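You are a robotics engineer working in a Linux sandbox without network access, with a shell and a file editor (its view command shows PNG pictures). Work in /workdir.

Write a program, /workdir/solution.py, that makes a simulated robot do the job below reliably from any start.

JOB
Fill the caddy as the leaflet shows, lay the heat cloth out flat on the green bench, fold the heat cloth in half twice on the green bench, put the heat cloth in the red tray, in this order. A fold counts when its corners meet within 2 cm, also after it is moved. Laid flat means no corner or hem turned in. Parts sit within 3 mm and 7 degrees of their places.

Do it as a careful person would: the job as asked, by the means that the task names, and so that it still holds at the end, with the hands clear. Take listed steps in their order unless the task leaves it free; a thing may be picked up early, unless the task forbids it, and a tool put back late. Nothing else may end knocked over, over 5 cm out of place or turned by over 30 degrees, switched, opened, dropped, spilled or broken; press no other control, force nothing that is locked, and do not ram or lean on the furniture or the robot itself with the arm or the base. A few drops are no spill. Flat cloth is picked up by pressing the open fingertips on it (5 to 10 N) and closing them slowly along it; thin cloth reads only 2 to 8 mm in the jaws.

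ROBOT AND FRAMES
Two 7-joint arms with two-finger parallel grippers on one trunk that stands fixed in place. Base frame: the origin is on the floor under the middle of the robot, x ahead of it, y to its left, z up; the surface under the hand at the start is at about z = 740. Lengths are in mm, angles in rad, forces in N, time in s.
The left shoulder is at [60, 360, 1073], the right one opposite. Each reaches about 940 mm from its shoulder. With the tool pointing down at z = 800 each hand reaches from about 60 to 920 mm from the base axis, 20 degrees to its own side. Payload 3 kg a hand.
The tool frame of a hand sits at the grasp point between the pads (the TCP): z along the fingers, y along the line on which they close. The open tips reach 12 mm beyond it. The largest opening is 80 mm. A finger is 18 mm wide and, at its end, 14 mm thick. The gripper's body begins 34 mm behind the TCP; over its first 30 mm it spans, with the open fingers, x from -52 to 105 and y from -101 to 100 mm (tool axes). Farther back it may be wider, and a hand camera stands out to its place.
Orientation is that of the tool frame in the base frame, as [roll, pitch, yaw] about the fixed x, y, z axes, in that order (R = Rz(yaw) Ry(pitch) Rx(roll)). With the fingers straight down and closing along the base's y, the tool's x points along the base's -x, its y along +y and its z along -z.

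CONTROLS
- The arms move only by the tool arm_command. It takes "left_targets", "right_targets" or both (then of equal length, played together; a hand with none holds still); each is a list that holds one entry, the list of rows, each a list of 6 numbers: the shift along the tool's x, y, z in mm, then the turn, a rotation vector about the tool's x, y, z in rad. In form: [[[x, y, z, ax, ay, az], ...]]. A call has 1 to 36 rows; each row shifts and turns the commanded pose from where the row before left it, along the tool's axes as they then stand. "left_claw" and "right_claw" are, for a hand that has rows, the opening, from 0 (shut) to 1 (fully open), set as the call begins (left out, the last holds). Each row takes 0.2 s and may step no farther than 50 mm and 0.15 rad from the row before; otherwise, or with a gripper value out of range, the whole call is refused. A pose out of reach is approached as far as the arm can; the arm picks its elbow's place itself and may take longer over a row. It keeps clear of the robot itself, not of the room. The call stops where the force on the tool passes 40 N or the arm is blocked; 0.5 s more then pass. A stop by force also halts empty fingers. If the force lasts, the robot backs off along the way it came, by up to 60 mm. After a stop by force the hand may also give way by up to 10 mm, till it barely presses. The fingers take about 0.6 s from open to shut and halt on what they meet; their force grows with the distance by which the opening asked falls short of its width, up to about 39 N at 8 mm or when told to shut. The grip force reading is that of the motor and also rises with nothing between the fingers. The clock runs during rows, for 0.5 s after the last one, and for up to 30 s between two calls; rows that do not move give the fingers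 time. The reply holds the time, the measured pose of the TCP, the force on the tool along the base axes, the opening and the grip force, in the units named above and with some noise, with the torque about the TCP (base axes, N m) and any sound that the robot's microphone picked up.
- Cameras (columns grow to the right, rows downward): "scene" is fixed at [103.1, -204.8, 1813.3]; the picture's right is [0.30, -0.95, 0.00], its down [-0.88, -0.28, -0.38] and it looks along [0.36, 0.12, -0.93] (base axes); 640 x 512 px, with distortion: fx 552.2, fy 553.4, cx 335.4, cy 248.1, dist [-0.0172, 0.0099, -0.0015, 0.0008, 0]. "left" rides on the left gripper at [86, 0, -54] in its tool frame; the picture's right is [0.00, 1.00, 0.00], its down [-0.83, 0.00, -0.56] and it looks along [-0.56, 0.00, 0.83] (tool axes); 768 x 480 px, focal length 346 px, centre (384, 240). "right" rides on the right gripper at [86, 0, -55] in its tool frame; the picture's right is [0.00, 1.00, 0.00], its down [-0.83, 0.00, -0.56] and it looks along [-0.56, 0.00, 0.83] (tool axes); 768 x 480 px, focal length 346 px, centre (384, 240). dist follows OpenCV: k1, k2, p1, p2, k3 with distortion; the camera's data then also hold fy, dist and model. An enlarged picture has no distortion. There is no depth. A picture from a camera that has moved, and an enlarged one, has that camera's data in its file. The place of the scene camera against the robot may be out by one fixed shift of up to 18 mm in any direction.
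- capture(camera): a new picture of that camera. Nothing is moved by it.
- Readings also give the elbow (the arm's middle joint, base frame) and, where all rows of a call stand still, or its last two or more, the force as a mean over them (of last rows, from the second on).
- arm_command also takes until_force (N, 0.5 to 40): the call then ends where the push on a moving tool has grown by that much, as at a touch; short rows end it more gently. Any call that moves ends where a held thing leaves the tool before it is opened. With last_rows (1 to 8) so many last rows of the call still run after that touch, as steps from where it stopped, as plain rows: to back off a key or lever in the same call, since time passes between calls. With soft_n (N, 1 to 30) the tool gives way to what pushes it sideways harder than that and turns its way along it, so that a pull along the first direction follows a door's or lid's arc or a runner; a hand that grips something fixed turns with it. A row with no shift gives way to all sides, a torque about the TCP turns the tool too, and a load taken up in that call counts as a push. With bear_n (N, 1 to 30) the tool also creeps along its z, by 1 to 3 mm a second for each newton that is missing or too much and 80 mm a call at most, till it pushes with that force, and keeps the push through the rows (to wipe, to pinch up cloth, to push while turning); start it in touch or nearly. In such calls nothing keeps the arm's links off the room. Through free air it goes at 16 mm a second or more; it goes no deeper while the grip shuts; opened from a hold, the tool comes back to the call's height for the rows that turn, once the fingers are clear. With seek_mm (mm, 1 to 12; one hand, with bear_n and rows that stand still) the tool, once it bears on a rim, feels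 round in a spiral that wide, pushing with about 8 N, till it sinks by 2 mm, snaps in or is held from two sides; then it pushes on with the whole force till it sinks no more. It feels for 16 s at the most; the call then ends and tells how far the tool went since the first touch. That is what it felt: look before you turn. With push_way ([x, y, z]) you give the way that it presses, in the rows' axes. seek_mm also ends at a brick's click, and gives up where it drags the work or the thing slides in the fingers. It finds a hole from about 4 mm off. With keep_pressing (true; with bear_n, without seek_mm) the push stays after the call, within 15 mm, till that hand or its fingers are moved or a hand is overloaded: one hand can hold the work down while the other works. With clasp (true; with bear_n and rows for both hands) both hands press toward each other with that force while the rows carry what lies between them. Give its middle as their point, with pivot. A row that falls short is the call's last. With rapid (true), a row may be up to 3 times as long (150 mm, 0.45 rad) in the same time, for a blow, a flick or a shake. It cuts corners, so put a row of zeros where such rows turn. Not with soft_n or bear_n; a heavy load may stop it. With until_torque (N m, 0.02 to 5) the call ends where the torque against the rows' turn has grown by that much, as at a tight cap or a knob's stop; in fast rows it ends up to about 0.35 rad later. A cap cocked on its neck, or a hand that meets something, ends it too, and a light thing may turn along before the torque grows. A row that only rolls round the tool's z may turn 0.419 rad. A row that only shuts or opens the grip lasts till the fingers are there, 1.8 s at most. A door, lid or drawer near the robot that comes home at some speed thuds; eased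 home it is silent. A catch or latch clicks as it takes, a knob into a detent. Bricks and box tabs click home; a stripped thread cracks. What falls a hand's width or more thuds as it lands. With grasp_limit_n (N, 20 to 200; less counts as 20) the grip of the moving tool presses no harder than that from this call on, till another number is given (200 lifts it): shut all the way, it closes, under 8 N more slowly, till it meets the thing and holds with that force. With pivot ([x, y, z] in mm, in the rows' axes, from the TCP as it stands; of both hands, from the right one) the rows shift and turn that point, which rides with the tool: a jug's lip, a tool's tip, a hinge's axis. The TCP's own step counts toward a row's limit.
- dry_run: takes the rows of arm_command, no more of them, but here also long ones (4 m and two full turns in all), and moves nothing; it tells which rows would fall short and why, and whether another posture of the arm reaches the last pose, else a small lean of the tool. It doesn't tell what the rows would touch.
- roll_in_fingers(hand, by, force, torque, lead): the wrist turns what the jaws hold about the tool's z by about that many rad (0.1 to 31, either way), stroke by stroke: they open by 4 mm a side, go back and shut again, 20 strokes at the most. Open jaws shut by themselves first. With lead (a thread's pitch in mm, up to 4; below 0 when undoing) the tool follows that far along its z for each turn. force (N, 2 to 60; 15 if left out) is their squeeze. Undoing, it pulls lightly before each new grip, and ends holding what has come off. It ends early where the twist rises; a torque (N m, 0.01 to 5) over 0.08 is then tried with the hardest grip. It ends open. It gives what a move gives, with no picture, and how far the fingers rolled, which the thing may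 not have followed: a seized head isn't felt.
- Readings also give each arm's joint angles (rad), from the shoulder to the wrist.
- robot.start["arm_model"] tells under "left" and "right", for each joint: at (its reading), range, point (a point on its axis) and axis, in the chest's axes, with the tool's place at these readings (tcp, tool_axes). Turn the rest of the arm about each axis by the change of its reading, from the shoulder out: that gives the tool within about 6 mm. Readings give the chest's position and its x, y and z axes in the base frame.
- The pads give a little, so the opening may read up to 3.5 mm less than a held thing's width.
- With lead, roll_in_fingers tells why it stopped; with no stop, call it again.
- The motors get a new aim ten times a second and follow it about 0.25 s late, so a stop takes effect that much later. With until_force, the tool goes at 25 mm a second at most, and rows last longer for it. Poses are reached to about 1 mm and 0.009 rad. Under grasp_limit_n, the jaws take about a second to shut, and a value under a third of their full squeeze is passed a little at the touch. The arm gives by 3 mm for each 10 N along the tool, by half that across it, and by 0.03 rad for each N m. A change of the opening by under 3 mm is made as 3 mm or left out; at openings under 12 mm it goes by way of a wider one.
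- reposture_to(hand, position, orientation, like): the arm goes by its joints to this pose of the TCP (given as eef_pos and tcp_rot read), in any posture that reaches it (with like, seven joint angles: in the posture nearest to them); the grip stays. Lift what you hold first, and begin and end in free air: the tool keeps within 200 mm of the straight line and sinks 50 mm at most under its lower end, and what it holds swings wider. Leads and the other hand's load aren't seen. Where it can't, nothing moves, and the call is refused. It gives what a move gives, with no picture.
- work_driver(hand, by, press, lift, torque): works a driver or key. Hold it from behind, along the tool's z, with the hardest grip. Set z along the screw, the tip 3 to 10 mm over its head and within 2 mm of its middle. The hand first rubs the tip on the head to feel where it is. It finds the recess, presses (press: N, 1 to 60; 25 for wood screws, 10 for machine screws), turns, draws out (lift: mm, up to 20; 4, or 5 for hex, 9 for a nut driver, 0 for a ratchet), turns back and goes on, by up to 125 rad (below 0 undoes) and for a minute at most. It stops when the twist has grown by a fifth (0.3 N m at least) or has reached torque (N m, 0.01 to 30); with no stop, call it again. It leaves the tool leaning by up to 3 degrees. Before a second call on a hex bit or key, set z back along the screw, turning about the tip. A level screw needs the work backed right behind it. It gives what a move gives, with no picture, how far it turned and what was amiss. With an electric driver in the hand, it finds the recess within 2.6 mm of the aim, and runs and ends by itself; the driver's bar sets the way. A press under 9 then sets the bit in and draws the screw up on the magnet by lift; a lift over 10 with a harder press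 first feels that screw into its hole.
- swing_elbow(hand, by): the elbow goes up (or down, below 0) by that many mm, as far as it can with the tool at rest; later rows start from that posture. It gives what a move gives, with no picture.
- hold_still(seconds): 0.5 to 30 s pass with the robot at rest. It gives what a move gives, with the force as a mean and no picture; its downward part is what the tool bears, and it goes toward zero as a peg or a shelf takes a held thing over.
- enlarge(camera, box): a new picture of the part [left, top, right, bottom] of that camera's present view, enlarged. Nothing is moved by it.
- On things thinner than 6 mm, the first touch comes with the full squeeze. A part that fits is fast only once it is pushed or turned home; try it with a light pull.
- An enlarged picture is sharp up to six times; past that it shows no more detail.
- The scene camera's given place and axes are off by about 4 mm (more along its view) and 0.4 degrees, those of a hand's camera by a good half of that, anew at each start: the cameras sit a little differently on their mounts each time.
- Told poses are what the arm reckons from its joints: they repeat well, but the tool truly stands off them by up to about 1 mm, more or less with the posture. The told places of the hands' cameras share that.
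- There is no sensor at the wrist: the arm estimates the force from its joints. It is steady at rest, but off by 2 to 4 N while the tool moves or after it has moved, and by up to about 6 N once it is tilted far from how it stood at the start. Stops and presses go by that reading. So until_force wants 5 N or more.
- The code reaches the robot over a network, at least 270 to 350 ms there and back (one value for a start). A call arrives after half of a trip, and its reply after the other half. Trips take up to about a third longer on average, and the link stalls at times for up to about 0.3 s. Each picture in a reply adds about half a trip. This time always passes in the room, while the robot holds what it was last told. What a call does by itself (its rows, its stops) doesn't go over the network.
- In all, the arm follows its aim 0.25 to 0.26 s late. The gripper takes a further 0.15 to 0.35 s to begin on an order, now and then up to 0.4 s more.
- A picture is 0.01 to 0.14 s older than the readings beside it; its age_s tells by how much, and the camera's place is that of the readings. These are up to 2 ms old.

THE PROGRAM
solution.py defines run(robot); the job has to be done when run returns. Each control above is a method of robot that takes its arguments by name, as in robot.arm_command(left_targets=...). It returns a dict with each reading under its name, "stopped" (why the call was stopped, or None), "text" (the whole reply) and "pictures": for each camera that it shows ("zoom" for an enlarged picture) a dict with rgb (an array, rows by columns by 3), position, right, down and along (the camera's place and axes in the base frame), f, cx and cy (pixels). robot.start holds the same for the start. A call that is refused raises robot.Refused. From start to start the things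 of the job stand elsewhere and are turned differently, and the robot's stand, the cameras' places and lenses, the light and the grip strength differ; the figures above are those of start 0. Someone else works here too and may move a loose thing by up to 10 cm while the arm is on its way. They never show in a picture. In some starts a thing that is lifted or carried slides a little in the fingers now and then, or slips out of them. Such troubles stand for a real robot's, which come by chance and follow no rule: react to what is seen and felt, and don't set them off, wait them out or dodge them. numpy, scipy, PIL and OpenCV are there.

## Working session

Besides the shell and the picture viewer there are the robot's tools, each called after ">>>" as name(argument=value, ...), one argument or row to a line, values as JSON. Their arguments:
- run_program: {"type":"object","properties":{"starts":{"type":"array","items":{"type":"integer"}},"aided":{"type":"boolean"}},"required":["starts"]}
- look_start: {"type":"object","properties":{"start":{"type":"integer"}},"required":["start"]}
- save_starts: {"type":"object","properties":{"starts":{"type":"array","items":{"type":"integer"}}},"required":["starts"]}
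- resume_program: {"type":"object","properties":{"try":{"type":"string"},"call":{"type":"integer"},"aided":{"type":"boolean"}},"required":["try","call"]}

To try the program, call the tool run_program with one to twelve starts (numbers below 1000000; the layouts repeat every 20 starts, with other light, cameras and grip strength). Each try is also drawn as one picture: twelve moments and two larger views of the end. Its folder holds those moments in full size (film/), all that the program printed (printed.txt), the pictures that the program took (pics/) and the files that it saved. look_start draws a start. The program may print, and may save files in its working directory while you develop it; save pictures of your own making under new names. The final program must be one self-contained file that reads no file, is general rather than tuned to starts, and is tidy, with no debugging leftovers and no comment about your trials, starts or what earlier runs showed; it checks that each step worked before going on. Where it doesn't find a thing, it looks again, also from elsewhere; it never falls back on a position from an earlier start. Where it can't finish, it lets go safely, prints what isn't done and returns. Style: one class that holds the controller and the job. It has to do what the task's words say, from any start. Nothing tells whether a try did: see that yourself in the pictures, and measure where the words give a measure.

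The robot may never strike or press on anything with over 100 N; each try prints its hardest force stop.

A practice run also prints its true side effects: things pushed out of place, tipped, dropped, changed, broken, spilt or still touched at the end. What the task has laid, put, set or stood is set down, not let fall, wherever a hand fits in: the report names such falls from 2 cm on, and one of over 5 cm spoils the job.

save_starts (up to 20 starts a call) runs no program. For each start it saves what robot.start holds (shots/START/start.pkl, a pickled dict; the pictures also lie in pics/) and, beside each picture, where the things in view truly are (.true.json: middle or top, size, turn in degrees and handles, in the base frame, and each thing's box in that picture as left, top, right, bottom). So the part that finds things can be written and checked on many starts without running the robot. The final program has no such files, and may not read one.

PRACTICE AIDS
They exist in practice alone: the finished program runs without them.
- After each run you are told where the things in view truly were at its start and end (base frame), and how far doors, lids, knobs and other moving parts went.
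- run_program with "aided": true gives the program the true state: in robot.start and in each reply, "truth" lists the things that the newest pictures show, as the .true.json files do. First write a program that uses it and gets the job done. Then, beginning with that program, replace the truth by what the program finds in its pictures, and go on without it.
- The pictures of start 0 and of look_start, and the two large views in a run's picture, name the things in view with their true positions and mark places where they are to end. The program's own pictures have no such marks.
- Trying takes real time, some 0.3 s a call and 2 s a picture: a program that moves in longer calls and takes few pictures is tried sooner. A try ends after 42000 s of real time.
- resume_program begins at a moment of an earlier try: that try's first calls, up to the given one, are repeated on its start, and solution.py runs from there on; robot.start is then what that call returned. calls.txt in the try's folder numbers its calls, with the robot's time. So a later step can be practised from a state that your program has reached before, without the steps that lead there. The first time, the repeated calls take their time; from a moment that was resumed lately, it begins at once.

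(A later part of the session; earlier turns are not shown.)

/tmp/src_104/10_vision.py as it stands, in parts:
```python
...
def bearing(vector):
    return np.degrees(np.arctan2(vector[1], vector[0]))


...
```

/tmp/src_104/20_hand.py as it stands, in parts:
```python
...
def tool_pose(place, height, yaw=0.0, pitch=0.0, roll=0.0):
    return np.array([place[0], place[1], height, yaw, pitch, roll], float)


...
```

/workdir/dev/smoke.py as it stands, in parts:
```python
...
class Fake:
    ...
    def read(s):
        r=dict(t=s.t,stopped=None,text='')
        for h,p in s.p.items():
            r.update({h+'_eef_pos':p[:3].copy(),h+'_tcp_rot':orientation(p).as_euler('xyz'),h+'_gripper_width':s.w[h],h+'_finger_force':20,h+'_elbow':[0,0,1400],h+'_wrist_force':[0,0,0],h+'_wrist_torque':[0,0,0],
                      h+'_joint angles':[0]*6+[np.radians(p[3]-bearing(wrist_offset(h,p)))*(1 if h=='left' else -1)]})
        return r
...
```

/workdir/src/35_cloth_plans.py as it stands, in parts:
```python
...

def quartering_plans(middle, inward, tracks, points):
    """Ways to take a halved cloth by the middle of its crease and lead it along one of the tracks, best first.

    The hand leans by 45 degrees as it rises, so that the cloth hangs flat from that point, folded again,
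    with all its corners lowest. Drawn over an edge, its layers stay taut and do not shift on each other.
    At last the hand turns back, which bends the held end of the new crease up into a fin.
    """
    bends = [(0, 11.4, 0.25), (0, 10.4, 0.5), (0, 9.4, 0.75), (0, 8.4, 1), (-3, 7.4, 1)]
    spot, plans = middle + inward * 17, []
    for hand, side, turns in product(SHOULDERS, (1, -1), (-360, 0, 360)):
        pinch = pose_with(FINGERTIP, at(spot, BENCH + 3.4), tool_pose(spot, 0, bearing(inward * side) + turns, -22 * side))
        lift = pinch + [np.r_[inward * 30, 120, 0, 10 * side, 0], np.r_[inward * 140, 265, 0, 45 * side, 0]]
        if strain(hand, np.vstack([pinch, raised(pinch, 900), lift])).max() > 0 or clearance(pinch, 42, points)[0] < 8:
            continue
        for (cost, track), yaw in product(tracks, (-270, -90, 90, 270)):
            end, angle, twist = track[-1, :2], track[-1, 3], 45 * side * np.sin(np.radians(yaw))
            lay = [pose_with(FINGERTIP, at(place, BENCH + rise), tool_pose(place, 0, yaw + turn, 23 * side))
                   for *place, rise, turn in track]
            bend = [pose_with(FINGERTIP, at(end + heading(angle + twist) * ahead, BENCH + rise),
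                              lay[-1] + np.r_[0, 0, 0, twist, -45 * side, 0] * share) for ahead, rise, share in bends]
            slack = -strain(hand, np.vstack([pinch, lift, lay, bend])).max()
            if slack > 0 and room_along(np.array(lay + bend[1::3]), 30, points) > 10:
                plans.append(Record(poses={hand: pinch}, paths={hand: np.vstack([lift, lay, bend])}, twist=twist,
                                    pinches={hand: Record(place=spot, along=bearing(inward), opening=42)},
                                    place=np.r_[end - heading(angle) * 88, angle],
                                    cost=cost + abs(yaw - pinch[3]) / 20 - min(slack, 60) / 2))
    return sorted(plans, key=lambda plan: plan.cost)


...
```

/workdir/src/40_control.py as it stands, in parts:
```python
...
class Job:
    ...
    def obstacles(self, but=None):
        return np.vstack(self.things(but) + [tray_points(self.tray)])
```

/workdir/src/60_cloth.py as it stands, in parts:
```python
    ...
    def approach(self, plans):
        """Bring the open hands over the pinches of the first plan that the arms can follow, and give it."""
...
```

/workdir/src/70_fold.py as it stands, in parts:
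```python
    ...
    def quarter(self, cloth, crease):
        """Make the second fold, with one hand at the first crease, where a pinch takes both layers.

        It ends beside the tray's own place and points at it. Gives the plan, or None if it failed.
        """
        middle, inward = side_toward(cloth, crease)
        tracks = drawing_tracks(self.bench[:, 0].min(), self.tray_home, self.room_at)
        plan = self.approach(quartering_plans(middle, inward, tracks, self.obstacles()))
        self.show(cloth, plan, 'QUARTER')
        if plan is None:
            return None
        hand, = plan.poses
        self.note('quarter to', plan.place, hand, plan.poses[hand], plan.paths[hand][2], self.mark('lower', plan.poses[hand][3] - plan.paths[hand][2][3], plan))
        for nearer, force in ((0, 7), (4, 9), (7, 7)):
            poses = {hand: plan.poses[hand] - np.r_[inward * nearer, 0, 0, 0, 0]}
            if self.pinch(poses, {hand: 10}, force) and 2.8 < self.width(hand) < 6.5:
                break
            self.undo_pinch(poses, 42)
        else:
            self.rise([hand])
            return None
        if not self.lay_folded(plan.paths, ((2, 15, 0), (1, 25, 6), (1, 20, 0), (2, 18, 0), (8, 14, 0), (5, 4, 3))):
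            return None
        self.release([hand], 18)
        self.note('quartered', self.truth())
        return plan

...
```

```bash
cd /workdir && python - <<'E'
exec(open('dev/ed.py').read())
p='src/35_cloth_plans.py'; s=open(p).read()
s=s.replace("def quartering_plans(middle, inward, tracks, points):","def quartering_plans(middle, inward, tracks, lean, points):")
s=s.replace("bearing(inward * side) + turns, -22 * side))","bearing(inward * side) + turns, -lean * side))")
s=s.replace("tool_pose(place, 0, yaw + turn, 23 * side))","tool_pose(place, 0, yaw + turn, (45 - lean) * side))")
s=s.replace("""    The hand leans by 45 degrees as it rises, so that the cloth hangs flat from that point, folded again,
    with all its corners lowest.""","""    The hand begins with a lean away from the cloth, and turns by 45 degrees as it rises. So the cloth hangs flat,
    folded again, with all its corners lowest.""")
open(p,'w').write(s)
p='src/70_fold.py'; s=open(p).read()
s=s.replace("""        plan = self.approach(quartering_plans(middle, inward, tracks, self.obstacles()))
""","""        plan = self.approach(plan for lean in (22, 11, 33, 0)
                             for plan in quartering_plans(middle, inward, tracks, lean, self.obstacles())[:12])
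""")
open(p,'w').write(s)
E
grep -n "The hand begins" -A3 src/35_cloth_plans.py; Q=1 python dev/smoke.py 107_start180 | sed 's/array//g'
```

```text
230:    The hand begins with a lean away from the cloth, and turns by 45 degrees as it rises. So the cloth hangs flat,
231-    folded again, with all its corners lowest. Drawn over an edge, its layers stay taut and do not shift on each other.
232-    At last the hand turns back, which bends the held end of the new crease up into a fin.
233-    """
2230 solution.py
start180 [ 437. -486.    0.] sq [ 480. -120.   20.] 40.0 half [510. -70.  18.] q (([ 519., -225.,  -70.]), np.float64(45.0), ('r', ([198., -11.]), ([ 190.,  -79., 1015.,   90.,   34.,    0.]), -163)) -134.23259080547294 [ 365. -558.    1.] 3.6
```

>>> run_program(
  starts=[185,186,187,188,189,190,191,192,193,194,195,200],
  aided=true,
)

```text
start 185: the program ran to its end; ended at 977 s after 418 calls; force stops 1, the hardest at 52 N; side effects: none; picture: runs/113_start185/film.png
truly, at the start (base frame, mm): wooden caddy middle [531.0, 165.0, 757.0], turned 81.0 degrees; green stringer tube middle [609.0, 420.0, 797.0], turned -71.0 degrees; red stringer tube middle [620.0, 305.0, 797.0], turned -116.0 degrees; blue stringer tube middle [691.0, 158.0, 797.0], turned -70.0 degrees; black stringer tube middle [665.0, 112.0, 797.0], turned -74.0 degrees; short candle middle [464.0, 464.0, 779.0], turned -91.0 degrees; short candle middle [431.0, 255.0, 779.0], turned -122.0 degrees; candle block middle [650.0, 478.0, 765.0], turned 20.0 degrees; glue bottle middle [556.0, 418.0, 784.0], turned -143.0 degrees; heat cloth middle [563.0, -28.0, 759.0], its own corners [[559.0, 71.0, 750.0], [470.0, -29.0, 741.0], [527.0, -171.0, 741.0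], [660.0, -26.0, 741.0]], 38% lying open; green bench top [670.0, -7.0, 740.0], turned 90.0 degrees; kit tray top [540.0, -385.0, 744.0], turned -90.0 degrees; red tray middle [540.0, -385.0, 755.0], turned -90.0 degrees; leaflet middle [833.0, 195.0, 873.0], turned -88.0 degrees
truly, at the end (base frame, mm): wooden caddy middle [531.0, 162.0, 757.0], turned 81.0 degrees; green stringer tube middle [514.0, 229.0, 805.0], turned -72.0 degrees; red stringer tube middle [494.0, 105.0, 805.0], turned -116.0 degrees; blue stringer tube middle [507.0, 187.0, 805.0], turned -70.0 degrees; black stringer tube middle [501.0, 146.0, 805.0], turned -74.0 degrees; short candle middle [549.0, 98.0, 787.0], turned -89.0 degrees; short candle middle [555.0, 139.0, 787.0], turned -65.0 degrees; candle block middle [563.0, 176.0, 773.0], turned -9.0 degrees; glue bottle middle [568.0, 216.0, 792.0], turned -143.0 degrees; heat cloth middle [520.0, -140.0, 743.0], its own corners [[703.0, -285.0, 741.0], [657.0, 45.0, 741.0], [357.0, -7.0, 741.0], [408.0, -313.0, 741.0]], 89% lying open; green bench top [670.0, -7.0, 740.0], turned 90.0 degrees; kit tray top [540.0, -385.0, 744.0], turned -90.0 degrees; red tray middle [540.0, -385.0, 755.0], turned -90.0 degrees

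start 186: the program ran to its end; ended at 358 s after 177 calls; force stops 0; side effects: kit glue on the floor; picture: runs/113_start186/film.png
truly, at the start (base frame, mm): wooden caddy middle [446.0, 227.0, 757.0], turned -84.0 degrees; green stringer tube middle [590.0, 392.0, 797.0], turned -123.0 degrees; red stringer tube middle [572.0, 202.0, 797.0], turned -84.0 degrees; blue stringer tube middle [609.0, 295.0, 797.0], turned -84.0 degrees; black stringer tube middle [630.0, 222.0, 797.0], turned -128.0 degrees; short candle middle [398.0, 441.0, 779.0], turned -66.0 degrees; short candle middle [311.0, 361.0, 779.0], turned -79.0 degrees; candle block middle [589.0, 520.0, 765.0], turned -144.0 degrees; glue bottle middle [323.0, 151.0, 784.0], turned 113.0 degrees; heat cloth middle [581.0, -35.0, 758.0], its own corners [[565.0, 28.0, 741.0], [535.0, -104.0, 752.0], [598.0, -187.0, 741.0], [690.0, 72.0, 741.0]], 37% lying open; green bench top [620.0, -7.0, 740.0], turned 90.0 degrees; kit tray top [490.0, -385.0, 744.0], turned -90.0 degrees; leaflet middle [806.0, 272.0, 873.0], turned -97.0 degrees; red tray middle [490.0, -385.0, 755.0], turned -90.0 degrees
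truly, at the end (base frame, mm): wooden caddy middle [445.0, 230.0, 757.0], turned -84.0 degrees; green stringer tube middle [479.0, 170.0, 805.0], turned -121.0 degrees; red stringer tube middle [466.0, 296.0, 805.0], turned -83.0 degrees; blue stringer tube middle [476.0, 212.0, 805.0], turned -84.0 degrees; black stringer tube middle [471.0, 254.0, 805.0], turned -128.0 degrees; short candle middle [416.0, 246.0, 787.0], turned -123.0 degrees; short candle middle [412.0, 287.0, 787.0], turned 137.0 degrees; candle block middle [419.0, 209.0, 773.0], turned -173.0 degrees; glue bottle middle [264.0, 533.0, 14.0], turned 63.0 degrees; heat cloth middle [581.0, -35.0, 758.0], its own corners [[565.0, 28.0, 741.0], [535.0, -104.0, 752.0], [598.0, -187.0, 741.0], [690.0, 72.0, 741.0]], 37% lying open; green bench top [620.0, -7.0, 740.0], turned 90.0 degrees; kit tray top [490.0, -385.0, 744.0], turned -90.0 degrees; red tray middle [490.0, -385.0, 755.0], turned -90.0 degrees

start 187: the program ran to its end; ended at 894 s after 378 calls; force stops 0; side effects: none; picture: runs/113_start187/film.png
truly, at the start (base frame, mm): wooden caddy middle [425.0, 160.0, 757.0], turned -64.0 degrees; green stringer tube middle [485.0, 374.0, 797.0], turned -62.0 degrees; red stringer tube middle [593.0, 285.0, 797.0], turned -114.0 degrees; blue stringer tube middle [574.0, 229.0, 797.0], turned -60.0 degrees; black stringer tube middle [553.0, 113.0, 797.0], turned -92.0 degrees; short candle middle [424.0, 359.0, 779.0], turned -79.0 degrees; short candle middle [279.0, 314.0, 779.0], turned -125.0 degrees; candle block middle [618.0, 75.0, 765.0], turned 82.0 degrees; glue bottle middle [507.0, 304.0, 784.0], turned 15.0 degrees; heat cloth middle [498.0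, -114.0, 763.0], its own corners [[503.0, -33.0, 741.0], [423.0, -134.0, 741.0], [492.0, -257.0, 741.0], [569.0, -38.0, 741.0]], 26% lying open; green bench top [570.0, -57.0, 740.0], turned 90.0 degrees; kit tray top [440.0, -435.0, 744.0], turned -90.0 degrees; leaflet middle [774.0, 292.0, 873.0], turned -85.0 degrees; red tray middle [440.0, -435.0, 755.0], turned -90.0 degrees
truly, at the end (base frame, mm): wooden caddy middle [423.0, 162.0, 757.0], turned -65.0 degrees; green stringer tube middle [476.0, 117.0, 805.0], turned -63.0 degrees; red stringer tube middle [422.0, 231.0, 805.0], turned -114.0 degrees; blue stringer tube middle [458.0, 155.0, 805.0], turned -60.0 degrees; black stringer tube middle [439.0, 193.0, 805.0], turned -93.0 degrees; short candle middle [390.0, 167.0, 787.0], turned -119.0 degrees; short candle middle [373.0, 205.0, 787.0], turned 142.0 degrees; candle block middle [406.0, 133.0, 773.0], turned 116.0 degrees; glue bottle middle [423.0, 96.0, 792.0], turned 15.0 degrees; heat cloth middle [447.0, -448.0, 748.0], its own corners [[537.0, -374.0, 747.0], [539.0, -381.0, 747.0], [532.0, -381.0, 745.0], [529.0, -389.0, 763.0]], 26% lying open; green bench top [570.0, -57.0, 740.0], turned 90.0 degrees; kit tray top [441.0, -437.0, 744.0], turned -90.0 degrees; red tray middle [441.0, -437.0, 755.0], turned -90.0 degrees; leaflet middle [774.0, 292.0, 873.0], turned -85.0 degrees

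start 188: the program ran to its end; ended at 934 s after 378 calls; force stops 0; side effects: none; picture: runs/113_start188/film.png
truly, at the start (base frame, mm): wooden caddy middle [492.0, 326.0, 757.0], turned -89.0 degrees; green stringer tube middle [668.0, 486.0, 797.0], turned -87.0 degrees; red stringer tube middle [721.0, 427.0, 797.0], turned -87.0 degrees; blue stringer tube middle [665.0, 398.0, 797.0], turned -61.0 degrees; black stringer tube middle [650.0, 316.0, 797.0], turned -108.0 degrees; short candle middle [441.0, 580.0, 779.0], turned -115.0 degrees; short candle middle [352.0, 464.0, 779.0], turned -64.0 degrees; candle block middle [693.0, 231.0, 765.0], turned -144.0 degrees; glue bottle middle [551.0, 538.0, 784.0], turned -169.0 degrees; heat cloth middle [561.0, 25.0, 758.0], its own corners [[534.0, 115.0, 741.0], [492.0, -28.0, 741.0], [585.0, -119.0, 741.0], [669.0, 106.0, 741.0]], 33% lying open; green bench top [670.0, 93.0, 740.0], turned 90.0 degrees; kit tray top [540.0, -285.0, 744.0], turned -90.0 degrees; red tray middle [540.0, -285.0, 755.0], turned -90.0 degrees
truly, at the end (base frame, mm): wooden caddy middle [491.0, 328.0, 757.0], turned -89.0 degrees; green stringer tube middle [520.0, 266.0, 805.0], turned -85.0 degrees; red stringer tube middle [519.0, 391.0, 805.0], turned -85.0 degrees; blue stringer tube middle [520.0, 307.0, 805.0], turned -60.0 degrees; black stringer tube middle [518.0, 350.0, 805.0], turned -107.0 degrees; short candle middle [461.0, 387.0, 787.0], turned -112.0 degrees; short candle middle [463.0, 346.0, 787.0], turned -153.0 degrees; candle block middle [463.0, 308.0, 773.0], turned -179.0 degrees; glue bottle middle [464.0, 268.0, 792.0], turned -174.0 degrees; heat cloth middle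 [518.0, 33.0, 741.0], its own corners [[349.0, -133.0, 741.0], [683.0, -134.0, 741.0], [681.0, 199.0, 741.0], [354.0, 200.0, 741.0]], 99% lying open; green bench top [670.0, 93.0, 740.0], turned 90.0 degrees; kit tray top [540.0, -285.0, 744.0], turned -90.0 degrees; red tray middle [540.0, -285.0, 755.0], turned -90.0 degrees

start 189: the program ran to its end; ended at 687 s after 313 calls; force stops 0; side effects: none; picture: runs/113_start189/film.png
truly, at the start (base frame, mm): wooden caddy middle [580.0, 441.0, 757.0], turned 126.0 degrees; green stringer tube middle [741.0, 432.0, 797.0], turned -65.0 degrees; red stringer tube middle [730.0, 391.0, 797.0], turned -91.0 degrees; blue stringer tube middle [643.0, 191.0, 797.0], turned -107.0 degrees; black stringer tube middle [755.0, 119.0, 797.0], turned -72.0 degrees; short candle middle [448.0, 495.0, 779.0], turned -93.0 degrees; short candle middle [440.0, 378.0, 779.0], turned -80.0 degrees; candle block middle [577.0, 227.0, 765.0], turned -7.0 degrees; glue bottle middle [508.0, 84.0, 784.0], turned -35.0 degrees; heat cloth middle [610.0, 59.0, 759.0], its own corners [[569.0, 108.0, 741.0], [542.0, 26.0, 744.0], [646.0, -66.0, 741.0], [699.0, 174.0, 741.0]], 32% lying open; green bench top [720.0, 43.0, 740.0], turned 90.0 degrees; kit tray top [590.0, -335.0, 744.0], turned -90.0 degrees; red tray middle [590.0, -335.0, 755.0], turned -90.0 degrees
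truly, at the end (base frame, mm): wooden caddy middle [582.0, 438.0, 757.0], turned 125.0 degrees; green stringer tube middle [523.0, 474.0, 805.0], turned -65.0 degrees; red stringer tube middle [595.0, 370.0, 805.0], turned -91.0 degrees; blue stringer tube middle [547.0, 440.0, 805.0], turned -107.0 degrees; black stringer tube middle [571.0, 405.0, 805.0], turned -73.0 degrees; short candle middle [616.0, 439.0, 787.0], turned -144.0 degrees; short candle middle [638.0, 405.0, 787.0], turned -77.0 degrees; candle block middle [593.0, 469.0, 773.0], turned 35.0 degrees; glue bottle middle [571.0, 504.0, 792.0], turned 0.0 degrees; heat cloth middle [586.0, -330.0, 748.0], its own corners [[657.0, -242.0, 747.0], [661.0, -247.0, 747.0], [660.0, -246.0, 749.0], [656.0, -242.0, 745.0]], 26% lying open; green bench top [720.0, 43.0, 740.0], turned 90.0 degrees; kit tray top [591.0, -335.0, 744.0], turned -90.0 degrees; red tray middle [591.0, -335.0, 755.0], turned -90.0 degrees

start 190: the program ran to its end; ended at 961 s after 406 calls; force stops 0; side effects: none; picture: runs/113_start190/film.png
truly, at the start (base frame, mm): wooden caddy middle [469.0, 394.0, 757.0], turned 88.0 degrees; green stringer tube middle [564.0, 405.0, 797.0], turned -91.0 degrees; red stringer tube middle [567.0, 348.0, 797.0], turned -87.0 degrees; blue stringer tube middle [515.0, 185.0, 797.0], turned -56.0 degrees; black stringer tube middle [507.0, 238.0, 797.0], turned -64.0 degrees; short candle middle [290.0, 385.0, 779.0], turned -112.0 degrees; short candle middle [366.0, 433.0, 779.0], turned -116.0 degrees; candle block middle [412.0, 204.0, 765.0], turned -146.0 degrees; glue bottle middle [269.0, 275.0, 784.0], turned 101.0 degrees; heat cloth middle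 [508.0, -64.0, 759.0], its own corners [[496.0, -3.0, 741.0], [446.0, -122.0, 747.0], [509.0, -206.0, 741.0], [565.0, 8.0, 741.0]], 30% lying open; green bench top [570.0, -7.0, 740.0], turned 90.0 degrees; kit tray top [440.0, -385.0, 744.0], turned -90.0 degrees; red tray middle [440.0, -385.0, 755.0], turned -90.0 degrees; leaflet middle [709.0, 362.0, 873.0], turned -87.0 degrees
truly, at the end (base frame, mm): wooden caddy middle [469.0, 393.0, 757.0], turned 87.0 degrees; green stringer tube middle [443.0, 458.0, 805.0], turned -93.0 degrees; red stringer tube middle [437.0, 332.0, 805.0], turned -89.0 degrees; blue stringer tube middle [441.0, 416.0, 805.0], turned -59.0 degrees; black stringer tube middle [439.0, 374.0, 805.0], turned -67.0 degrees; short candle middle [494.0, 332.0, 787.0], turned -114.0 degrees; short candle middle [495.0, 373.0, 787.0], turned -119.0 degrees; candle block middle [497.0, 411.0, 773.0], turned 177.0 degrees; glue bottle middle [500.0, 453.0, 792.0], turned 148.0 degrees; heat cloth middle [479.0, -53.0, 746.0], its own corners [[372.0, -152.0, 762.0], [384.0, 71.0, 741.0], [398.0, 85.0, 749.0], [663.0, -91.0, 745.0]], 55% lying open; green bench top [570.0, -7.0, 740.0], turned 90.0 degrees; kit tray top [440.0, -385.0, 744.0], turned -90.0 degrees; red tray middle [440.0, -385.0, 755.0], turned -90.0 degrees; leaflet middle [709.0, 362.0, 873.0], turned -87.0 degrees

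start 191: the program ran to its end; ended at 804 s after 338 calls; force stops 0; side effects: none; picture: runs/113_start191/film.png
truly, at the start (base frame, mm): wooden caddy middle [476.0, 293.0, 757.0], turned -123.0 degrees; green stringer tube middle [583.0, 456.0, 797.0], turned -56.0 degrees; red stringer tube middle [595.0, 357.0, 797.0], turned -89.0 degrees; blue stringer tube middle [631.0, 309.0, 797.0], turned -107.0 degrees; black stringer tube middle [658.0, 125.0, 797.0], turned -72.0 degrees; short candle middle [480.0, 460.0, 779.0], turned -117.0 degrees; short candle middle [383.0, 448.0, 779.0], turned -62.0 degrees; candle block middle [485.0, 511.0, 765.0], turned 169.0 degrees; glue bottle middle [303.0, 305.0, 784.0], turned 95.0 degrees; heat cloth middle [565.0, -33.0, 759.0], its own corners [[544.0, 47.0, 741.0], [512.0, -82.0, 743.0], [588.0, -185.0, 741.0], [664.0, 34.0, 741.0]], 37% lying open; green bench top [620.0, 43.0, 740.0], turned 90.0 degrees; leaflet middle [787.0, 378.0, 873.0], turned -83.0 degrees; red tray middle [490.0, -335.0, 755.0], turned -90.0 degrees
truly, at the end (base frame, mm): wooden caddy middle [477.0, 301.0, 757.0], turned -126.0 degrees; green stringer tube middle [463.0, 233.0, 805.0], turned -60.0 degrees; red stringer tube middle [537.0, 335.0, 805.0], turned -90.0 degrees; blue stringer tube middle [488.0, 267.0, 805.0], turned -113.0 degrees; black stringer tube middle [513.0, 301.0, 805.0], turned -74.0 degrees; short candle middle [466.0, 332.0, 787.0], turned -164.0 degrees; short candle middle [489.0, 366.0, 787.0], turned -69.0 degrees; candle block middle [443.0, 302.0, 773.0], turned 145.0 degrees; glue bottle middle [419.0, 268.0, 792.0], turned -40.0 degrees; heat cloth middle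 [500.0, -347.0, 748.0], its own corners [[590.0, -282.0, 752.0], [590.0, -277.0, 749.0], [588.0, -277.0, 747.0], [592.0, -281.0, 745.0]], 26% lying open; green bench top [620.0, 43.0, 740.0], turned 90.0 degrees; kit tray top [490.0, -352.0, 744.0], turned -95.0 degrees; red tray middle [490.0, -352.0, 755.0], turned -95.0 degrees

start 192: the program ran to its end; ended at 968 s after 409 calls; force stops 1, the hardest at 47 N; side effects: none; picture: runs/113_start192/film.png
truly, at the start (base frame, mm): wooden caddy middle [473.0, 296.0, 757.0], turned -10.0 degrees; green stringer tube middle [582.0, 468.0, 797.0], turned -111.0 degrees; red stringer tube middle [610.0, 372.0, 797.0], turned -72.0 degrees; blue stringer tube middle [611.0, 309.0, 797.0], turned -105.0 degrees; black stringer tube middle [621.0, 246.0, 797.0], turned -100.0 degrees; short candle middle [458.0, 558.0, 779.0], turned -105.0 degrees; short candle middle [402.0, 422.0, 779.0], turned -64.0 degrees; candle block middle [449.0, 185.0, 765.0], turned 178.0 degrees; glue bottle middle [509.0, 158.0, 784.0], turned -104.0 degrees; heat cloth middle [556.0, -5.0, 760.0], its own corners [[575.0, 80.0, 741.0], [473.0, -22.0, 741.0], [504.0, -140.0, 741.0], [664.0, 49.0, 769.0]], 31% lying open; green bench top [620.0, 43.0, 740.0], turned 90.0 degrees; kit tray top [490.0, -335.0, 744.0], turned -90.0 degrees; leaflet middle [751.0, 257.0, 873.0], turned -91.0 degrees; red tray middle [490.0, -335.0, 755.0], turned -90.0 degrees
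truly, at the end (base frame, mm): wooden caddy middle [470.0, 296.0, 757.0], turned -10.0 degrees; green stringer tube middle [537.0, 311.0, 805.0], turned -112.0 degrees; red stringer tube middle [413.0, 334.0, 805.0], turned -73.0 degrees; blue stringer tube middle [495.0, 320.0, 805.0], turned -104.0 degrees; black stringer tube middle [454.0, 327.0, 805.0], turned -101.0 degrees; short candle middle [406.0, 278.0, 787.0], turned -102.0 degrees; short candle middle [446.0, 272.0, 787.0], turned -88.0 degrees; candle block middle [484.0, 264.0, 773.0], turned -10.0 degrees; glue bottle middle [525.0, 257.0, 792.0], turned -103.0 degrees; heat cloth middle [566.0, -147.0, 750.0], its own corners [[508.0, -115.0, 749.0], [516.0, -131.0, 747.0], [461.0, -223.0, 741.0], [462.0, -223.0, 742.0]], 26% lying open; green bench top [620.0, 43.0, 740.0], turned 90.0 degrees; kit tray top [491.0, -339.0, 744.0], turned -90.0 degrees; red tray middle [491.0, -339.0, 755.0], turned -90.0 degrees; leaflet middle [751.0, 257.0, 873.0], turned -91.0 degrees

start 193: the program ran to its end; ended at 960 s after 403 calls; force stops 0; side effects: none; picture: runs/113_start193/film.png
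truly, at the start (base frame, mm): wooden caddy middle [434.0, 157.0, 757.0], turned -64.0 degrees; green stringer tube middle [513.0, 323.0, 797.0], turned -61.0 degrees; red stringer tube middle [577.0, 330.0, 797.0], turned -77.0 degrees; blue stringer tube middle [555.0, 254.0, 797.0], turned -76.0 degrees; black stringer tube middle [595.0, 169.0, 797.0], turned -117.0 degrees; short candle middle [292.0, 378.0, 779.0], turned -63.0 degrees; short candle middle [433.0, 374.0, 779.0], turned -110.0 degrees; candle block middle [311.0, 76.0, 765.0], turned -175.0 degrees; glue bottle middle [300.0, 159.0, 784.0], turned -57.0 degrees; heat cloth middle [472.0, -73.0, 758.0], its own corners [[408.0, 42.0, 742.0], [391.0, -91.0, 744.0], [483.0, -220.0, 741.0], [561.0, 18.0, 741.0]], 36% lying open; green bench top [570.0, -57.0, 740.0], turned 90.0 degrees; kit tray top [440.0, -435.0, 744.0], turned -90.0 degrees; leaflet middle [757.0, 215.0, 873.0], turned -94.0 degrees
truly, at the end (base frame, mm): wooden caddy middle [431.0, 161.0, 757.0], turned -65.0 degrees; green stringer tube middle [483.0, 115.0, 805.0], turned -63.0 degrees; red stringer tube middle [430.0, 229.0, 805.0], turned -78.0 degrees; blue stringer tube middle [466.0, 153.0, 805.0], turned -77.0 degrees; black stringer tube middle [447.0, 191.0, 805.0], turned -119.0 degrees; short candle middle [381.0, 204.0, 787.0], turned -161.0 degrees; short candle middle [398.0, 167.0, 787.0], turned -104.0 degrees; candle block middle [413.0, 133.0, 773.0], turned -155.0 degrees; glue bottle middle [431.0, 95.0, 792.0], turned -58.0 degrees; heat cloth middle [468.0, -139.0, 742.0], its own corners [[549.0, 80.0, 741.0], [684.0, -219.0, 751.0], [375.0, -322.0, 741.0], [252.0, -68.0, 741.0]], 97% lying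 open; green bench top [570.0, -57.0, 740.0], turned 90.0 degrees; kit tray top [441.0, -438.0, 744.0], turned -90.0 degrees; red tray middle [441.0, -438.0, 755.0], turned -90.0 degrees; leaflet middle [757.0, 215.0, 873.0], turned -94.0 degrees

start 194: the program ran to its end; ended at 803 s after 351 calls; force stops 0; side effects: none; picture: runs/113_start194/film.png
truly, at the start (base frame, mm): wooden caddy middle [509.0, 473.0, 757.0], turned 88.0 degrees; green stringer tube middle [600.0, 277.0, 797.0], turned -82.0 degrees; red stringer tube middle [542.0, 294.0, 797.0], turned -83.0 degrees; blue stringer tube middle [666.0, 150.0, 797.0], turned -113.0 degrees; black stringer tube middle [661.0, 247.0, 797.0], turned -76.0 degrees; short candle middle [417.0, 464.0, 779.0], turned -115.0 degrees; short candle middle [429.0, 338.0, 779.0], turned -78.0 degrees; candle block middle [605.0, 425.0, 765.0], turned 99.0 degrees; glue bottle middle [537.0, 239.0, 784.0], turned 91.0 degrees; heat cloth middle [547.0, -53.0, 759.0], its own corners [[515.0, 38.0, 748.0], [447.0, -61.0, 751.0], [546.0, -197.0, 741.0], [639.0, -23.0, 741.0]], 34% lying open; green bench top [670.0, -7.0, 740.0], turned 90.0 degrees; kit tray top [540.0, -385.0, 744.0], turned -90.0 degrees; red tray middle [540.0, -385.0, 755.0], turned -90.0 degrees
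truly, at the end (base frame, mm): wooden caddy middle [510.0, 470.0, 757.0], turned 87.0 degrees; red stringer tube middle [478.0, 408.0, 805.0], turned -87.0 degrees; short candle middle [538.0, 450.0, 787.0], turned 61.0 degrees; short candle middle [535.0, 408.0, 787.0], turned -80.0 degrees; candle block middle [539.0, 488.0, 773.0], turned 86.0 degrees; heat cloth middle [540.0, -386.0, 748.0], its own corners [[609.0, -301.0, 747.0], [617.0, -306.0, 754.0], [615.0, -304.0, 755.0], [612.0, -300.0, 745.0]], 25% lying open; green bench top [670.0, -7.0, 740.0], turned 90.0 degrees; kit tray top [541.0, -387.0, 744.0], turned -90.0 degrees; red tray middle [541.0, -387.0, 755.0], turned -90.0 degrees

start 195: the program ran to its end; ended at 1050 s after 429 calls; force stops 0; side effects: none; picture: runs/113_start195/film.png
truly, at the start (base frame, mm): wooden caddy middle [396.0, 235.0, 757.0], turned -165.0 degrees; green stringer tube middle [642.0, 458.0, 797.0], turned -66.0 degrees; red stringer tube middle [553.0, 395.0, 797.0], turned -90.0 degrees; blue stringer tube middle [550.0, 313.0, 797.0], turned -81.0 degrees; black stringer tube middle [554.0, 252.0, 797.0], turned -112.0 degrees; short candle middle [328.0, 518.0, 779.0], turned -118.0 degrees; short candle middle [266.0, 372.0, 779.0], turned -93.0 degrees; candle block middle [417.0, 360.0, 765.0], turned -73.0 degrees; glue bottle middle [415.0, 455.0, 784.0], turned -114.0 degrees; heat cloth middle [448.0, 10.0, 760.0], its own corners [[416.0, 89.0, 767.0], [362.0, -9.0, 745.0], [439.0, -132.0, 741.0], [575.0, 84.0, 741.0]], 34% lying open; green bench top [570.0, 43.0, 740.0], turned 90.0 degrees; kit tray top [440.0, -335.0, 744.0], turned -90.0 degrees; leaflet middle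 [773.0, 340.0, 873.0], turned -91.0 degrees; red tray middle [440.0, -335.0, 755.0], turned -90.0 degrees
truly, at the end (base frame, mm): wooden caddy middle [394.0, 235.0, 757.0], turned -164.0 degrees; green stringer tube middle [341.0, 190.0, 805.0], turned -65.0 degrees; red stringer tube middle [462.0, 225.0, 805.0], turned -89.0 degrees; blue stringer tube middle [381.0, 202.0, 805.0], turned -80.0 degrees; black stringer tube middle [421.0, 214.0, 805.0], turned -110.0 degrees; short candle middle [443.0, 278.0, 787.0], turned -122.0 degrees; short candle middle [405.0, 267.0, 787.0], turned 7.0 degrees; candle block middle [368.0, 257.0, 773.0], turned -74.0 degrees; glue bottle middle [328.0, 246.0, 792.0], turned -109.0 degrees; heat cloth middle [429.0, -144.0, 757.0], its own corners [[423.0, -217.0, 756.0], [465.0, -220.0, 741.0], [437.0, -221.0, 741.0], [414.0, -220.0, 757.0]], 22% lying open; green bench top [570.0, 43.0, 740.0], turned 90.0 degrees; kit tray top [440.0, -336.0, 744.0], turned -90.0 degrees; red tray middle [440.0, -336.0, 755.0], turned -90.0 degrees; leaflet middle [773.0, 340.0, 873.0], turned -91.0 degrees

start 200: the program ran to its end; ended at 962 s after 416 calls; force stops 0; side effects: none; picture: runs/113_start200/film.png
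truly, at the start (base frame, mm): wooden caddy middle [434.0, 250.0, 757.0], turned 25.0 degrees; green stringer tube middle [587.0, 342.0, 797.0], turned -83.0 degrees; red stringer tube middle [608.0, 216.0, 797.0], turned -75.0 degrees; blue stringer tube middle [428.0, 53.0, 797.0], turned -102.0 degrees; black stringer tube middle [591.0, 126.0, 797.0], turned -124.0 degrees; short candle middle [283.0, 350.0, 779.0], turned -97.0 degrees; short candle middle [257.0, 141.0, 779.0], turned -62.0 degrees; candle block middle [532.0, 37.0, 765.0], turned -132.0 degrees; glue bottle middle [347.0, -111.0, 784.0], turned 85.0 degrees; heat cloth middle [491.0, -115.0, 759.0], its own corners [[451.0, -11.0, 741.0], [424.0, -156.0, 753.0], [492.0, -268.0, 753.0], [606.0, -71.0, 741.0]], 37% lying open; green bench top [570.0, -107.0, 740.0], turned 90.0 degrees; kit tray top [440.0, -485.0, 744.0], turned -90.0 degrees; leaflet middle [771.0, 85.0, 873.0], turned -80.0 degrees; red tray middle [440.0, -485.0, 755.0], turned -90.0 degrees
truly, at the end (base frame, mm): wooden caddy middle [434.0, 249.0, 757.0], turned 25.0 degrees; green stringer tube middle [479.0, 302.0, 805.0], turned -81.0 degrees; red stringer tube middle [365.0, 248.0, 805.0], turned -75.0 degrees; blue stringer tube middle [440.0, 284.0, 805.0], turned -103.0 degrees; black stringer tube middle [403.0, 266.0, 805.0], turned -123.0 degrees; short candle middle [428.0, 216.0, 787.0], turned -126.0 degrees; short candle middle [392.0, 198.0, 787.0], turned -62.0 degrees; candle block middle [463.0, 231.0, 773.0], turned -155.0 degrees; glue bottle middle [500.0, 250.0, 792.0], turned 86.0 degrees; heat cloth middle [569.0, -94.0, 751.0], its own corners [[545.0, -109.0, 741.0], [402.0, -67.0,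 762.0], [587.0, 86.0, 741.0], [583.0, -199.0, 741.0]], 37% lying open; green bench top [570.0, -107.0, 740.0], turned 90.0 degrees; kit tray top [440.0, -485.0, 744.0], turned -90.0 degrees; red tray middle [440.0, -485.0, 755.0], turned -90.0 degrees
```

```bash
cd /workdir && for d in runs/113_start*; do echo "== $d"; grep -E 'stack|ironed|FOLDED|drawn|UNFIN|ALL DONE|ATTEMPT|ELBOW|CADDY|move \(|Error' $d/log.txt | sed -E 's/ +/ /g' | cut -c1-190; done
```

```text
== runs/113_start185
[241] CADDY DONE
[291] ATTEMPT 0
[358] move ('ELBOW', [('left', ([ 357., 243., 1145.]), ([ 694., -35., 771., -109., -0., -2.]))])
[558] move (['stopped in row 12 (right hand): the force on the tool passed its limit at 52 N (the readings are from after the stop); the commanded pose is now the measured one'], [('right', 
[600] move ('ELBOW', [('left', ([ 297., 146., 1141.]), ([ 666., -123., 765., -168., 8., -0.]))])
[633] ironed ('', [10, 25])
[654] FOLDED 330.0 [163.74 170.85 300.99 327.69] [ 6.46 45.81 18.31 5.13] [4.0, 4.0, 29.0, 15.0] ([[577, -356, 741], [630, -307, 741], [513, -35, 741], [503, -35, 744]], [10, 72, 296, 300, 3
[690] move (['stopped in row 3 (left hand): the held thing left the tool; the commanded pose is now the measured one'], [('left', ([518., -47., 754., -90., 0., 2.]), ([519., -49., 757., -90.
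[714] ATTEMPT 1
[830] move ('ELBOW', [('left', ([ 361., 241., 1119.]), ([ 523., -179., 764., -173., -0., 0.]))])
[834] move (['right hand out of reach, approached as far as the arm can: row 3 (row 3: the arm would meet the other arm; short by 3.0 mm and 0.0 rad)'], [('right', ([ 399., -292., 774., 7., 
[977] UNFINISHED dev time limit
== runs/113_start186
[278] move (['heard: thud', 'stopped in row 10 (left hand): the held thing left the tool; the commanded pose is now the measured one'], [('left', ([ 399., 161., 948., -124., 10., -0.]), ([ 4
[345] move (['left hand out of reach, approached as far as the arm can: row 12 (row 12: the arm would meet the other arm; short by 24.0 mm and 0.052 rad)'], [('left', ([ 311., -173., 1044., 
[346] move (['left hand out of reach, approached as far as the arm can: row 1 (row 1: the arm would meet the other arm; short by 45.0 mm and 0.0 rad)'], [('left', ([ 310., -173., 1046., -57.
[354] move (['left hand out of reach, approached as far as the arm can: row 15 (row 15: the arm would meet the other arm; short by 27.0 mm and 0.052 rad)'], [('left', ([ 245., -164., 1026., 
[358] UNFINISHED the left hand cannot get to [ 203. -267. 1006.]
== runs/113_start187
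[251] CADDY DONE
[301] ATTEMPT 0
[685] ironed ('', [5, 20])
[705] FOLDED 330.0 [165.42 167.07 330.36 344.34] [1.59 2.97 7.43 3.67] [7.0, 5.0, 7.0, 4.0] ('', [6, 20])
[743] stack hang [-16 0 3 -9] [14 0 8 4] [53 52 44 56] 32 3.2 [18. 23. 9. -7.]
[752] stack drawn [ 1 0 6 -11] [-9 0 -1 -4] [ 0 2 2 18] 23 3.5 
[758] stack arc [ 2 0 7 -10] [-8 0 0 -4] [ 0 2 3 18] 23 3.5 
[762] stack bent [ 1 0 6 -11] [-8 0 1 -4] [ 0 2 3 18] 23 3.5 
[814] FOLDED 165.0 [162.73 164.74 166.42 169.85] [3.47 6.19 2.25 5.54] [14.0, 11.0, 19.0, 5.0] ([[0, 0, 3], [6, -2, 2], [2, -10, 0], [14, -11, 18]], [23])
[864] drawn True 5.1 ([[0, 0, 6], [2, -8, 6], [-5, -8, 4], [-8, -15, 22]], [23]) [ 367.88 -510.12 763.5 -0.25 0. 0. ]
[888] FOLDED 165.0 [165. 166.05 171.12 172.48] [0.97 5.19 5.6 2.02] [15.0, 19.0, 10.0, 10.0] ([[0, 0, 6], [2, -7, 6], [-5, -7, 4], [-8, -15, 22]], [23])
[888] ALL DONE
== runs/113_start188
[262] CADDY DONE
[313] ATTEMPT 0
[578] move ('ELBOW', [('left', ([ 332., 190., 1137.]), ([ 674., -86., 754., -185., 0., -0.]))])
[578] ironed ('', [2, 12])
[603] FOLDED 330.0 [169.38 170.93 335.67 335.89] [0.58 1.9 9.52 2.5 ] [9.0, 10.0, 11.0, 10.0] ('', [2, 12])
[652] move (['stopped in row 3 (left hand): the held thing left the tool; the commanded pose is now the measured one'], [('left', ([ 683., 67., 754., -190., 0., 2.]), ([ 683., 66., 757., -19
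[683] ATTEMPT 1
[934] UNFINISHED dev time limit
== runs/113_start189
[244] CADDY DONE
[293] ATTEMPT 0
[499] ironed ('', [7, 8])
[520] FOLDED 330.0 [168.28 169.61 333.83 340.11] [1.1 1.58 4.46 7.21] [7.0, 6.0, 6.0, 3.0] ('', [7, 8])
[557] stack hang [-11 0 -5 -14] [ 4 0 -4 4] [50 45 51 52] 27 3.7 [ -6. -12. -21. -33.]
[565] move ('ELBOW', [('right', ([ 238., -91., 1127.]), ([670., 61., 767., 90., -23., 0.]))])
[565] stack drawn [-1 0 1 -1] [ 1 0 -4 -1] [0 2 3 4] 5 3.7 
[571] stack arc [ 0 0 0 -1] [ 0 0 -4 -2] [0 2 3 4] 5 3.7 
[575] stack bent [0 0 1 0] [ 0 0 -4 -1] [0 2 3 4] 5 3.7 
[623] FOLDED 165.0 [163.07 167.17 168.88 169.93] [4.39 4.94 0.79 6.13] [19.0, 21.0, 6.0, 8.0] ([[0, 0, 2], [4, -1, 3], [1, -2, 4], [0, -1, 0]], [5])
[657] drawn True 4.1 ([[0, 0, 6], [4, -5, 6], [3, -4, 8], [-1, 0, 4]], [7]) [ 517.88 -405.12 763.5 89.93 0. 0. ]
[680] FOLDED 165.0 [168.51 169.17 169.24 171.95] [3.76 2.81 1.56 4.35] [21.0, 19.0, 10.0, 12.0] ([[0, 0, 6], [4, -5, 6], [3, -4, 8], [-1, 0, 4]], [7])
[680] ALL DONE
== runs/113_start190
[299] CADDY DONE
[350] ATTEMPT 0
[543] move ('ELBOW', [('right', ([-206., -172., 1050.]), ([ 261., -215., 930., 43., 0., -0.]))])
[658] ironed ('', [3, 3])
[679] FOLDED 330.0 [169.27 170.01 337.99 338.07] [5.63 1.06 1.06 5.76] [6.0, 6.0, 9.0, 4.0] ('', [3, 3])
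[717] stack hang [-11 0 -1 -14] [10 0 -4 7] [49 48 51 53] 28 3.4 [24. 8. 2. -2.]
[726] stack drawn [-24 0 1 4] [11 0 -4 -4] [0 1 3 4] 32 3.6 
[731] stack arc [-26 0 0 4] [11 0 -4 -4] [0 2 3 5] 33 3.6 
[735] stack bent [-29 0 0 4] [14 0 -3 -4] [0 3 4 5] 37 3.4 
[759] FOLDED 165.0 [143.56 164.9 173.78 184.32] [ 6.49 12.04 5.76 19.22] [9.0, 10.0, 17.0, 7.0] ([[0, 0, 0], [-36, -3, 5], [-33, -4, 4], [-31, 0, 2]], [36])
[815] ATTEMPT 1
[922] move (['stopped in row 3 (right hand): the held thing left the tool; the commanded pose is now the measured one'], [('left', ([608., 62., 755., -88., 0., 2.]), ([609., 62., 758., -88.,
[961] UNFINISHED dev time limit
== runs/113_start191
[308] CADDY DONE
[358] ATTEMPT 0
[635] ironed ('', [6, 9])
[659] FOLDED 330.0 [169.96 169.97 337.03 337.37] [5.41 2.9 1.27 6.85] [5.0, 10.0, 10.0, 6.0] ('', [6, 8])
[694] stack hang [-11 0 4 -8] [ 6 0 -4 5] [53 50 50 52] 22 3.6 [-12. -17. -25. -31.]
[703] stack drawn [ 1 0 1 -6] [5 0 5 8] [0 2 3 8] 12 3.4 
[707] stack arc [ 1 0 0 -6] [4 0 4 7] [0 2 3 8] 11 3.4 
[711] stack bent [ 0 0 0 -6] [4 0 5 8] [0 2 3 8] 12 3.5 
[734] FOLDED 165.0 [164.98 166.94 168.05 174.7 ] [3.03 4.11 1.63 6.56] [12.5, 17.0, 8.0, 8.0] ([[0, 0, 7], [-6, -3, 3], [-7, -7, 2], [-7, -3, 0]], [11])
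[774] drawn True 3.4 ([[0, 0, 12], [0, 4, 8], [-2, 4, 6], [2, 0, 4]], [8]) [ 418.88 -408.12 763.5 0.04 0. 0. ]
[797] FOLDED 165.0 [165.09 168.04 171.03 171.74] [1.55 4.72 5.55 0.18] [19.0, 19.0, 13.0, 14.0] ([[0, 0, 11], [0, 5, 8], [-2, 5, 6], [2, 1, 4]], [7])
[797] ALL DONE
== runs/113_start192
[247] CADDY DONE
[296] ATTEMPT 0
[688] ironed ('', [4, 4])
[709] FOLDED 330.0 [168.1 169.1 331.09 337.97] [4. 4.34 2.48 2.96] [10.0, 5.0, 10.0, 9.0] ('', [4, 4])
[751] stack hang [-11 0 -2 -16] [10 0 2 8] [52 51 51 57] 24 4.2 [21. 23. 6. 7.]
[760] stack drawn [ -7 0 -4 -11] [-1 0 1 2] [0 2 6 5] 11 3.9 
[766] stack arc [ -7 0 -4 -10] [-1 0 1 3] [0 2 5 5] 11 3.6 
[770] stack bent [-7 0 -3 -9] [0 0 2 3] [0 2 5 5] 10 3.6 
[818] FOLDED 165.0 [163.85 169.51 171.47 173.42] [3.5 8.01 1.45 7.81] [12.0, 15.0, 11.0, 10.0] ([[0, 0, 6], [-5, -5, 5], [0, -4, 0], [2, 2, 2]], [10])
[836] move (['stopped in row 5 (right hand): the force on the tool passed its limit at 47 N (the readings are from after the stop); the commanded pose is now the measured one'], [('right', (
[836] drawn False 36.6 ([[0, 0, 6], [-5, -5, 5], [0, -4, 0], [2, 2, 2]], [10]) [ 415.88 -411.12 763.5 90.73 0. 0. ]
[841] ATTEMPT 1
[906] move ('ELBOW', [('left', ([ 313., 168., 1149.]), ([ 665., -74., 755., -116., -0., -2.]))])
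[968] UNFINISHED dev time limit
== runs/113_start193
[302] CADDY DONE
[351] ATTEMPT 0
[445] move (['left hand out of reach, approached as far as the arm can: row 1 (row 1: the arm would meet the other arm; short by 22.0 mm and 0.017 rad)'], [('left', ([ 200., -112., 1070., -6
[539] move (['left hand out of reach, approached as far as the arm can: row 8 (row 8: the arm would meet the other arm; short by 22.0 mm and 0.0 rad)'], [('left', ([352., -28., 882., -65., 3
[960] UNFINISHED dev time limit
== runs/113_start194
[283] CADDY DONE
[332] ATTEMPT 0
[395] move ('ELBOW', [('left', ([ 355., 242., 1148.]), ([672., -55., 765., -85., -0., -2.]))])
[552] move ('ELBOW', [('right', ([ -84., -74., 1137.]), ([ 313., -343., 929., 58., 0., -0.]))])
[616] ironed ('', [5, 6])
[636] FOLDED 330.0 [170.12 170.49 337.58 340.82] [2.5 4.34 6.83 1.31] [8.0, 11.0, 3.0, 10.0] ('', [5, 7])
[674] stack hang [-16 0 -5 -10] [ 8 0 -2 1] [55 50 55 56] 31 3.8 [ -8. -18. -29. -38.]
[683] move ('ELBOW', [('right', ([ 190., -63., 1111.]), ([640., 11., 768., 90., -23., -0.]))])
[683] stack drawn [5 0 5 2] [ 1 0 -4 -1] [ 0 2 10 11] 11 3.5 
[688] stack arc [5 0 5 3] [ 0 0 -4 -2] [ 0 2 10 11] 11 3.5 
[692] stack bent [5 0 5 3] [ 0 0 -5 -2] [ 0 2 10 12] 12 3.5 
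[740] FOLDED 165.0 [166.17 169.99 170.75 172.85] [5.76 5.73 1.47 6.2 ] [19.0, 19.0, 7.0, 14.0] ([[0, 0, 2], [7, 3, 10], [3, 3, 11], [2, 5, 0]], [11])
[773] drawn True 4.0 ([[0, 0, 6], [8, -5, 13], [7, -4, 14], [3, 1, 4]], [12]) [ 469.88 -459.12 763.5 90.39 0. 0. ]
[797] FOLDED 165.0 [166.59 167.54 170.51 172.37] [3.77 2.66 0.74 4. ] [23.0, 21.0, 10.5, 17.0] ([[0, 0, 6], [8, -5, 13], [6, -3, 14], [3, 1, 4]], [12])
[797] ALL DONE
== runs/113_start195
[261] CADDY DONE
[314] ATTEMPT 0
[744] move (['right hand out of reach, approached as far as the arm can: row 6 (row 6: joint 4 at its end (1 is at the shoulder); short by 15.0 mm and 0.0 rad)'], [('right', ([ 305., -318., 
[744] move ('ELBOW', [('right', ([-100., -75., 1069.]), ([ 305., -318., 930., 58., -0., 0.]))])
[810] ironed ('', [4, 8])
[832] FOLDED 330.0 [168.28 169.12 336.8 337.37] [2.76 4.86 2.16 1.17] [6.5, 7.0, 11.0, 9.0] ('', [4, 8])
[869] stack hang [-11 0 1 -6] [ 6 0 -4 4] [53 50 52 51] 34 3.1 [ -1. -8. -30. -35.]
[878] stack drawn [ 2 0 7 -11] [ 2 0 -1 16] [ 0 2 5 14] 27 3.1 
[884] stack arc [ 1 0 7 -10] [ 2 0 -2 17] [ 0 2 6 14] 27 3.1 
[888] stack bent [ 1 0 7 -8] [ 2 0 -2 19] [ 0 2 6 14] 27 3.1 
[938] FOLDED 165.0 [167.07 167.77 176.92 184.14] [ 2.36 7.76 4.66 21.22] [15.0, 21.0, 9.0, 8.0] ([[0, 0, 14], [20, 2, 0], [21, 0, 2], [25, 6, 6]], [27])
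[1007] move (['left hand out of reach, approached as far as the arm can: row 7 (row 7: the arm would meet the other arm; short by 20.0 mm and 0.017 rad)'], [('left', ([ 415., -216., 1199., 5
[1007] ATTEMPT 1
[1050] UNFINISHED dev time limit
== runs/113_start200
[245] CADDY DONE
[295] ATTEMPT 0
[610] ironed ('', [7, 26])
[632] FOLDED 330.0 [167.61 168.24 334.83 339.29] [5.54 5.76 2.24 2.88] [5.0, 5.0, 10.0, 11.0] ('', [8, 27])
[673] stack hang [-9 0 1 -9] [30 0 20 26] [50 65 50 53] 45 3.2 [ 18. 26. 8. -10.]
[682] stack drawn [-26 0 3 -21] [11 0 -7 10] [0 0 1 3] 34 3.2 
[688] stack arc [-27 0 2 -22] [10 0 -7 10] [0 0 1 3] 34 3.2 
[691] stack bent [-28 0 2 -20] [10 0 -8 8] [2 0 1 6] 34 3.2 
[714] FOLDED 165.0 [156.22 171.66 173.77 174.65] [ 3.04 11.38 2.72 15.67] [23.0, 10.0, 19.0, 5.0] ([[0, 0, 2], [-6, 1, 4], [-35, -3, 1], [-29, 2, 0]], [35])
[736] drawn False 0.0 ([[0, 0, 2], [-7, 1, 5], [-35, -4, 1], [-29, 2, 0]], [35]) [ 367.88 -555.12 763.5 -0.48 0. 0. ]
[743] ATTEMPT 1
[789] move (['stopped in row 3 (right hand): the held thing left the tool; the commanded pose is now the measured one'], [('right', ([ 554., -319., 757., 57., -0., 2.]), ([ 554., -317., 759.
[962] UNFINISHED dev time limit
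```

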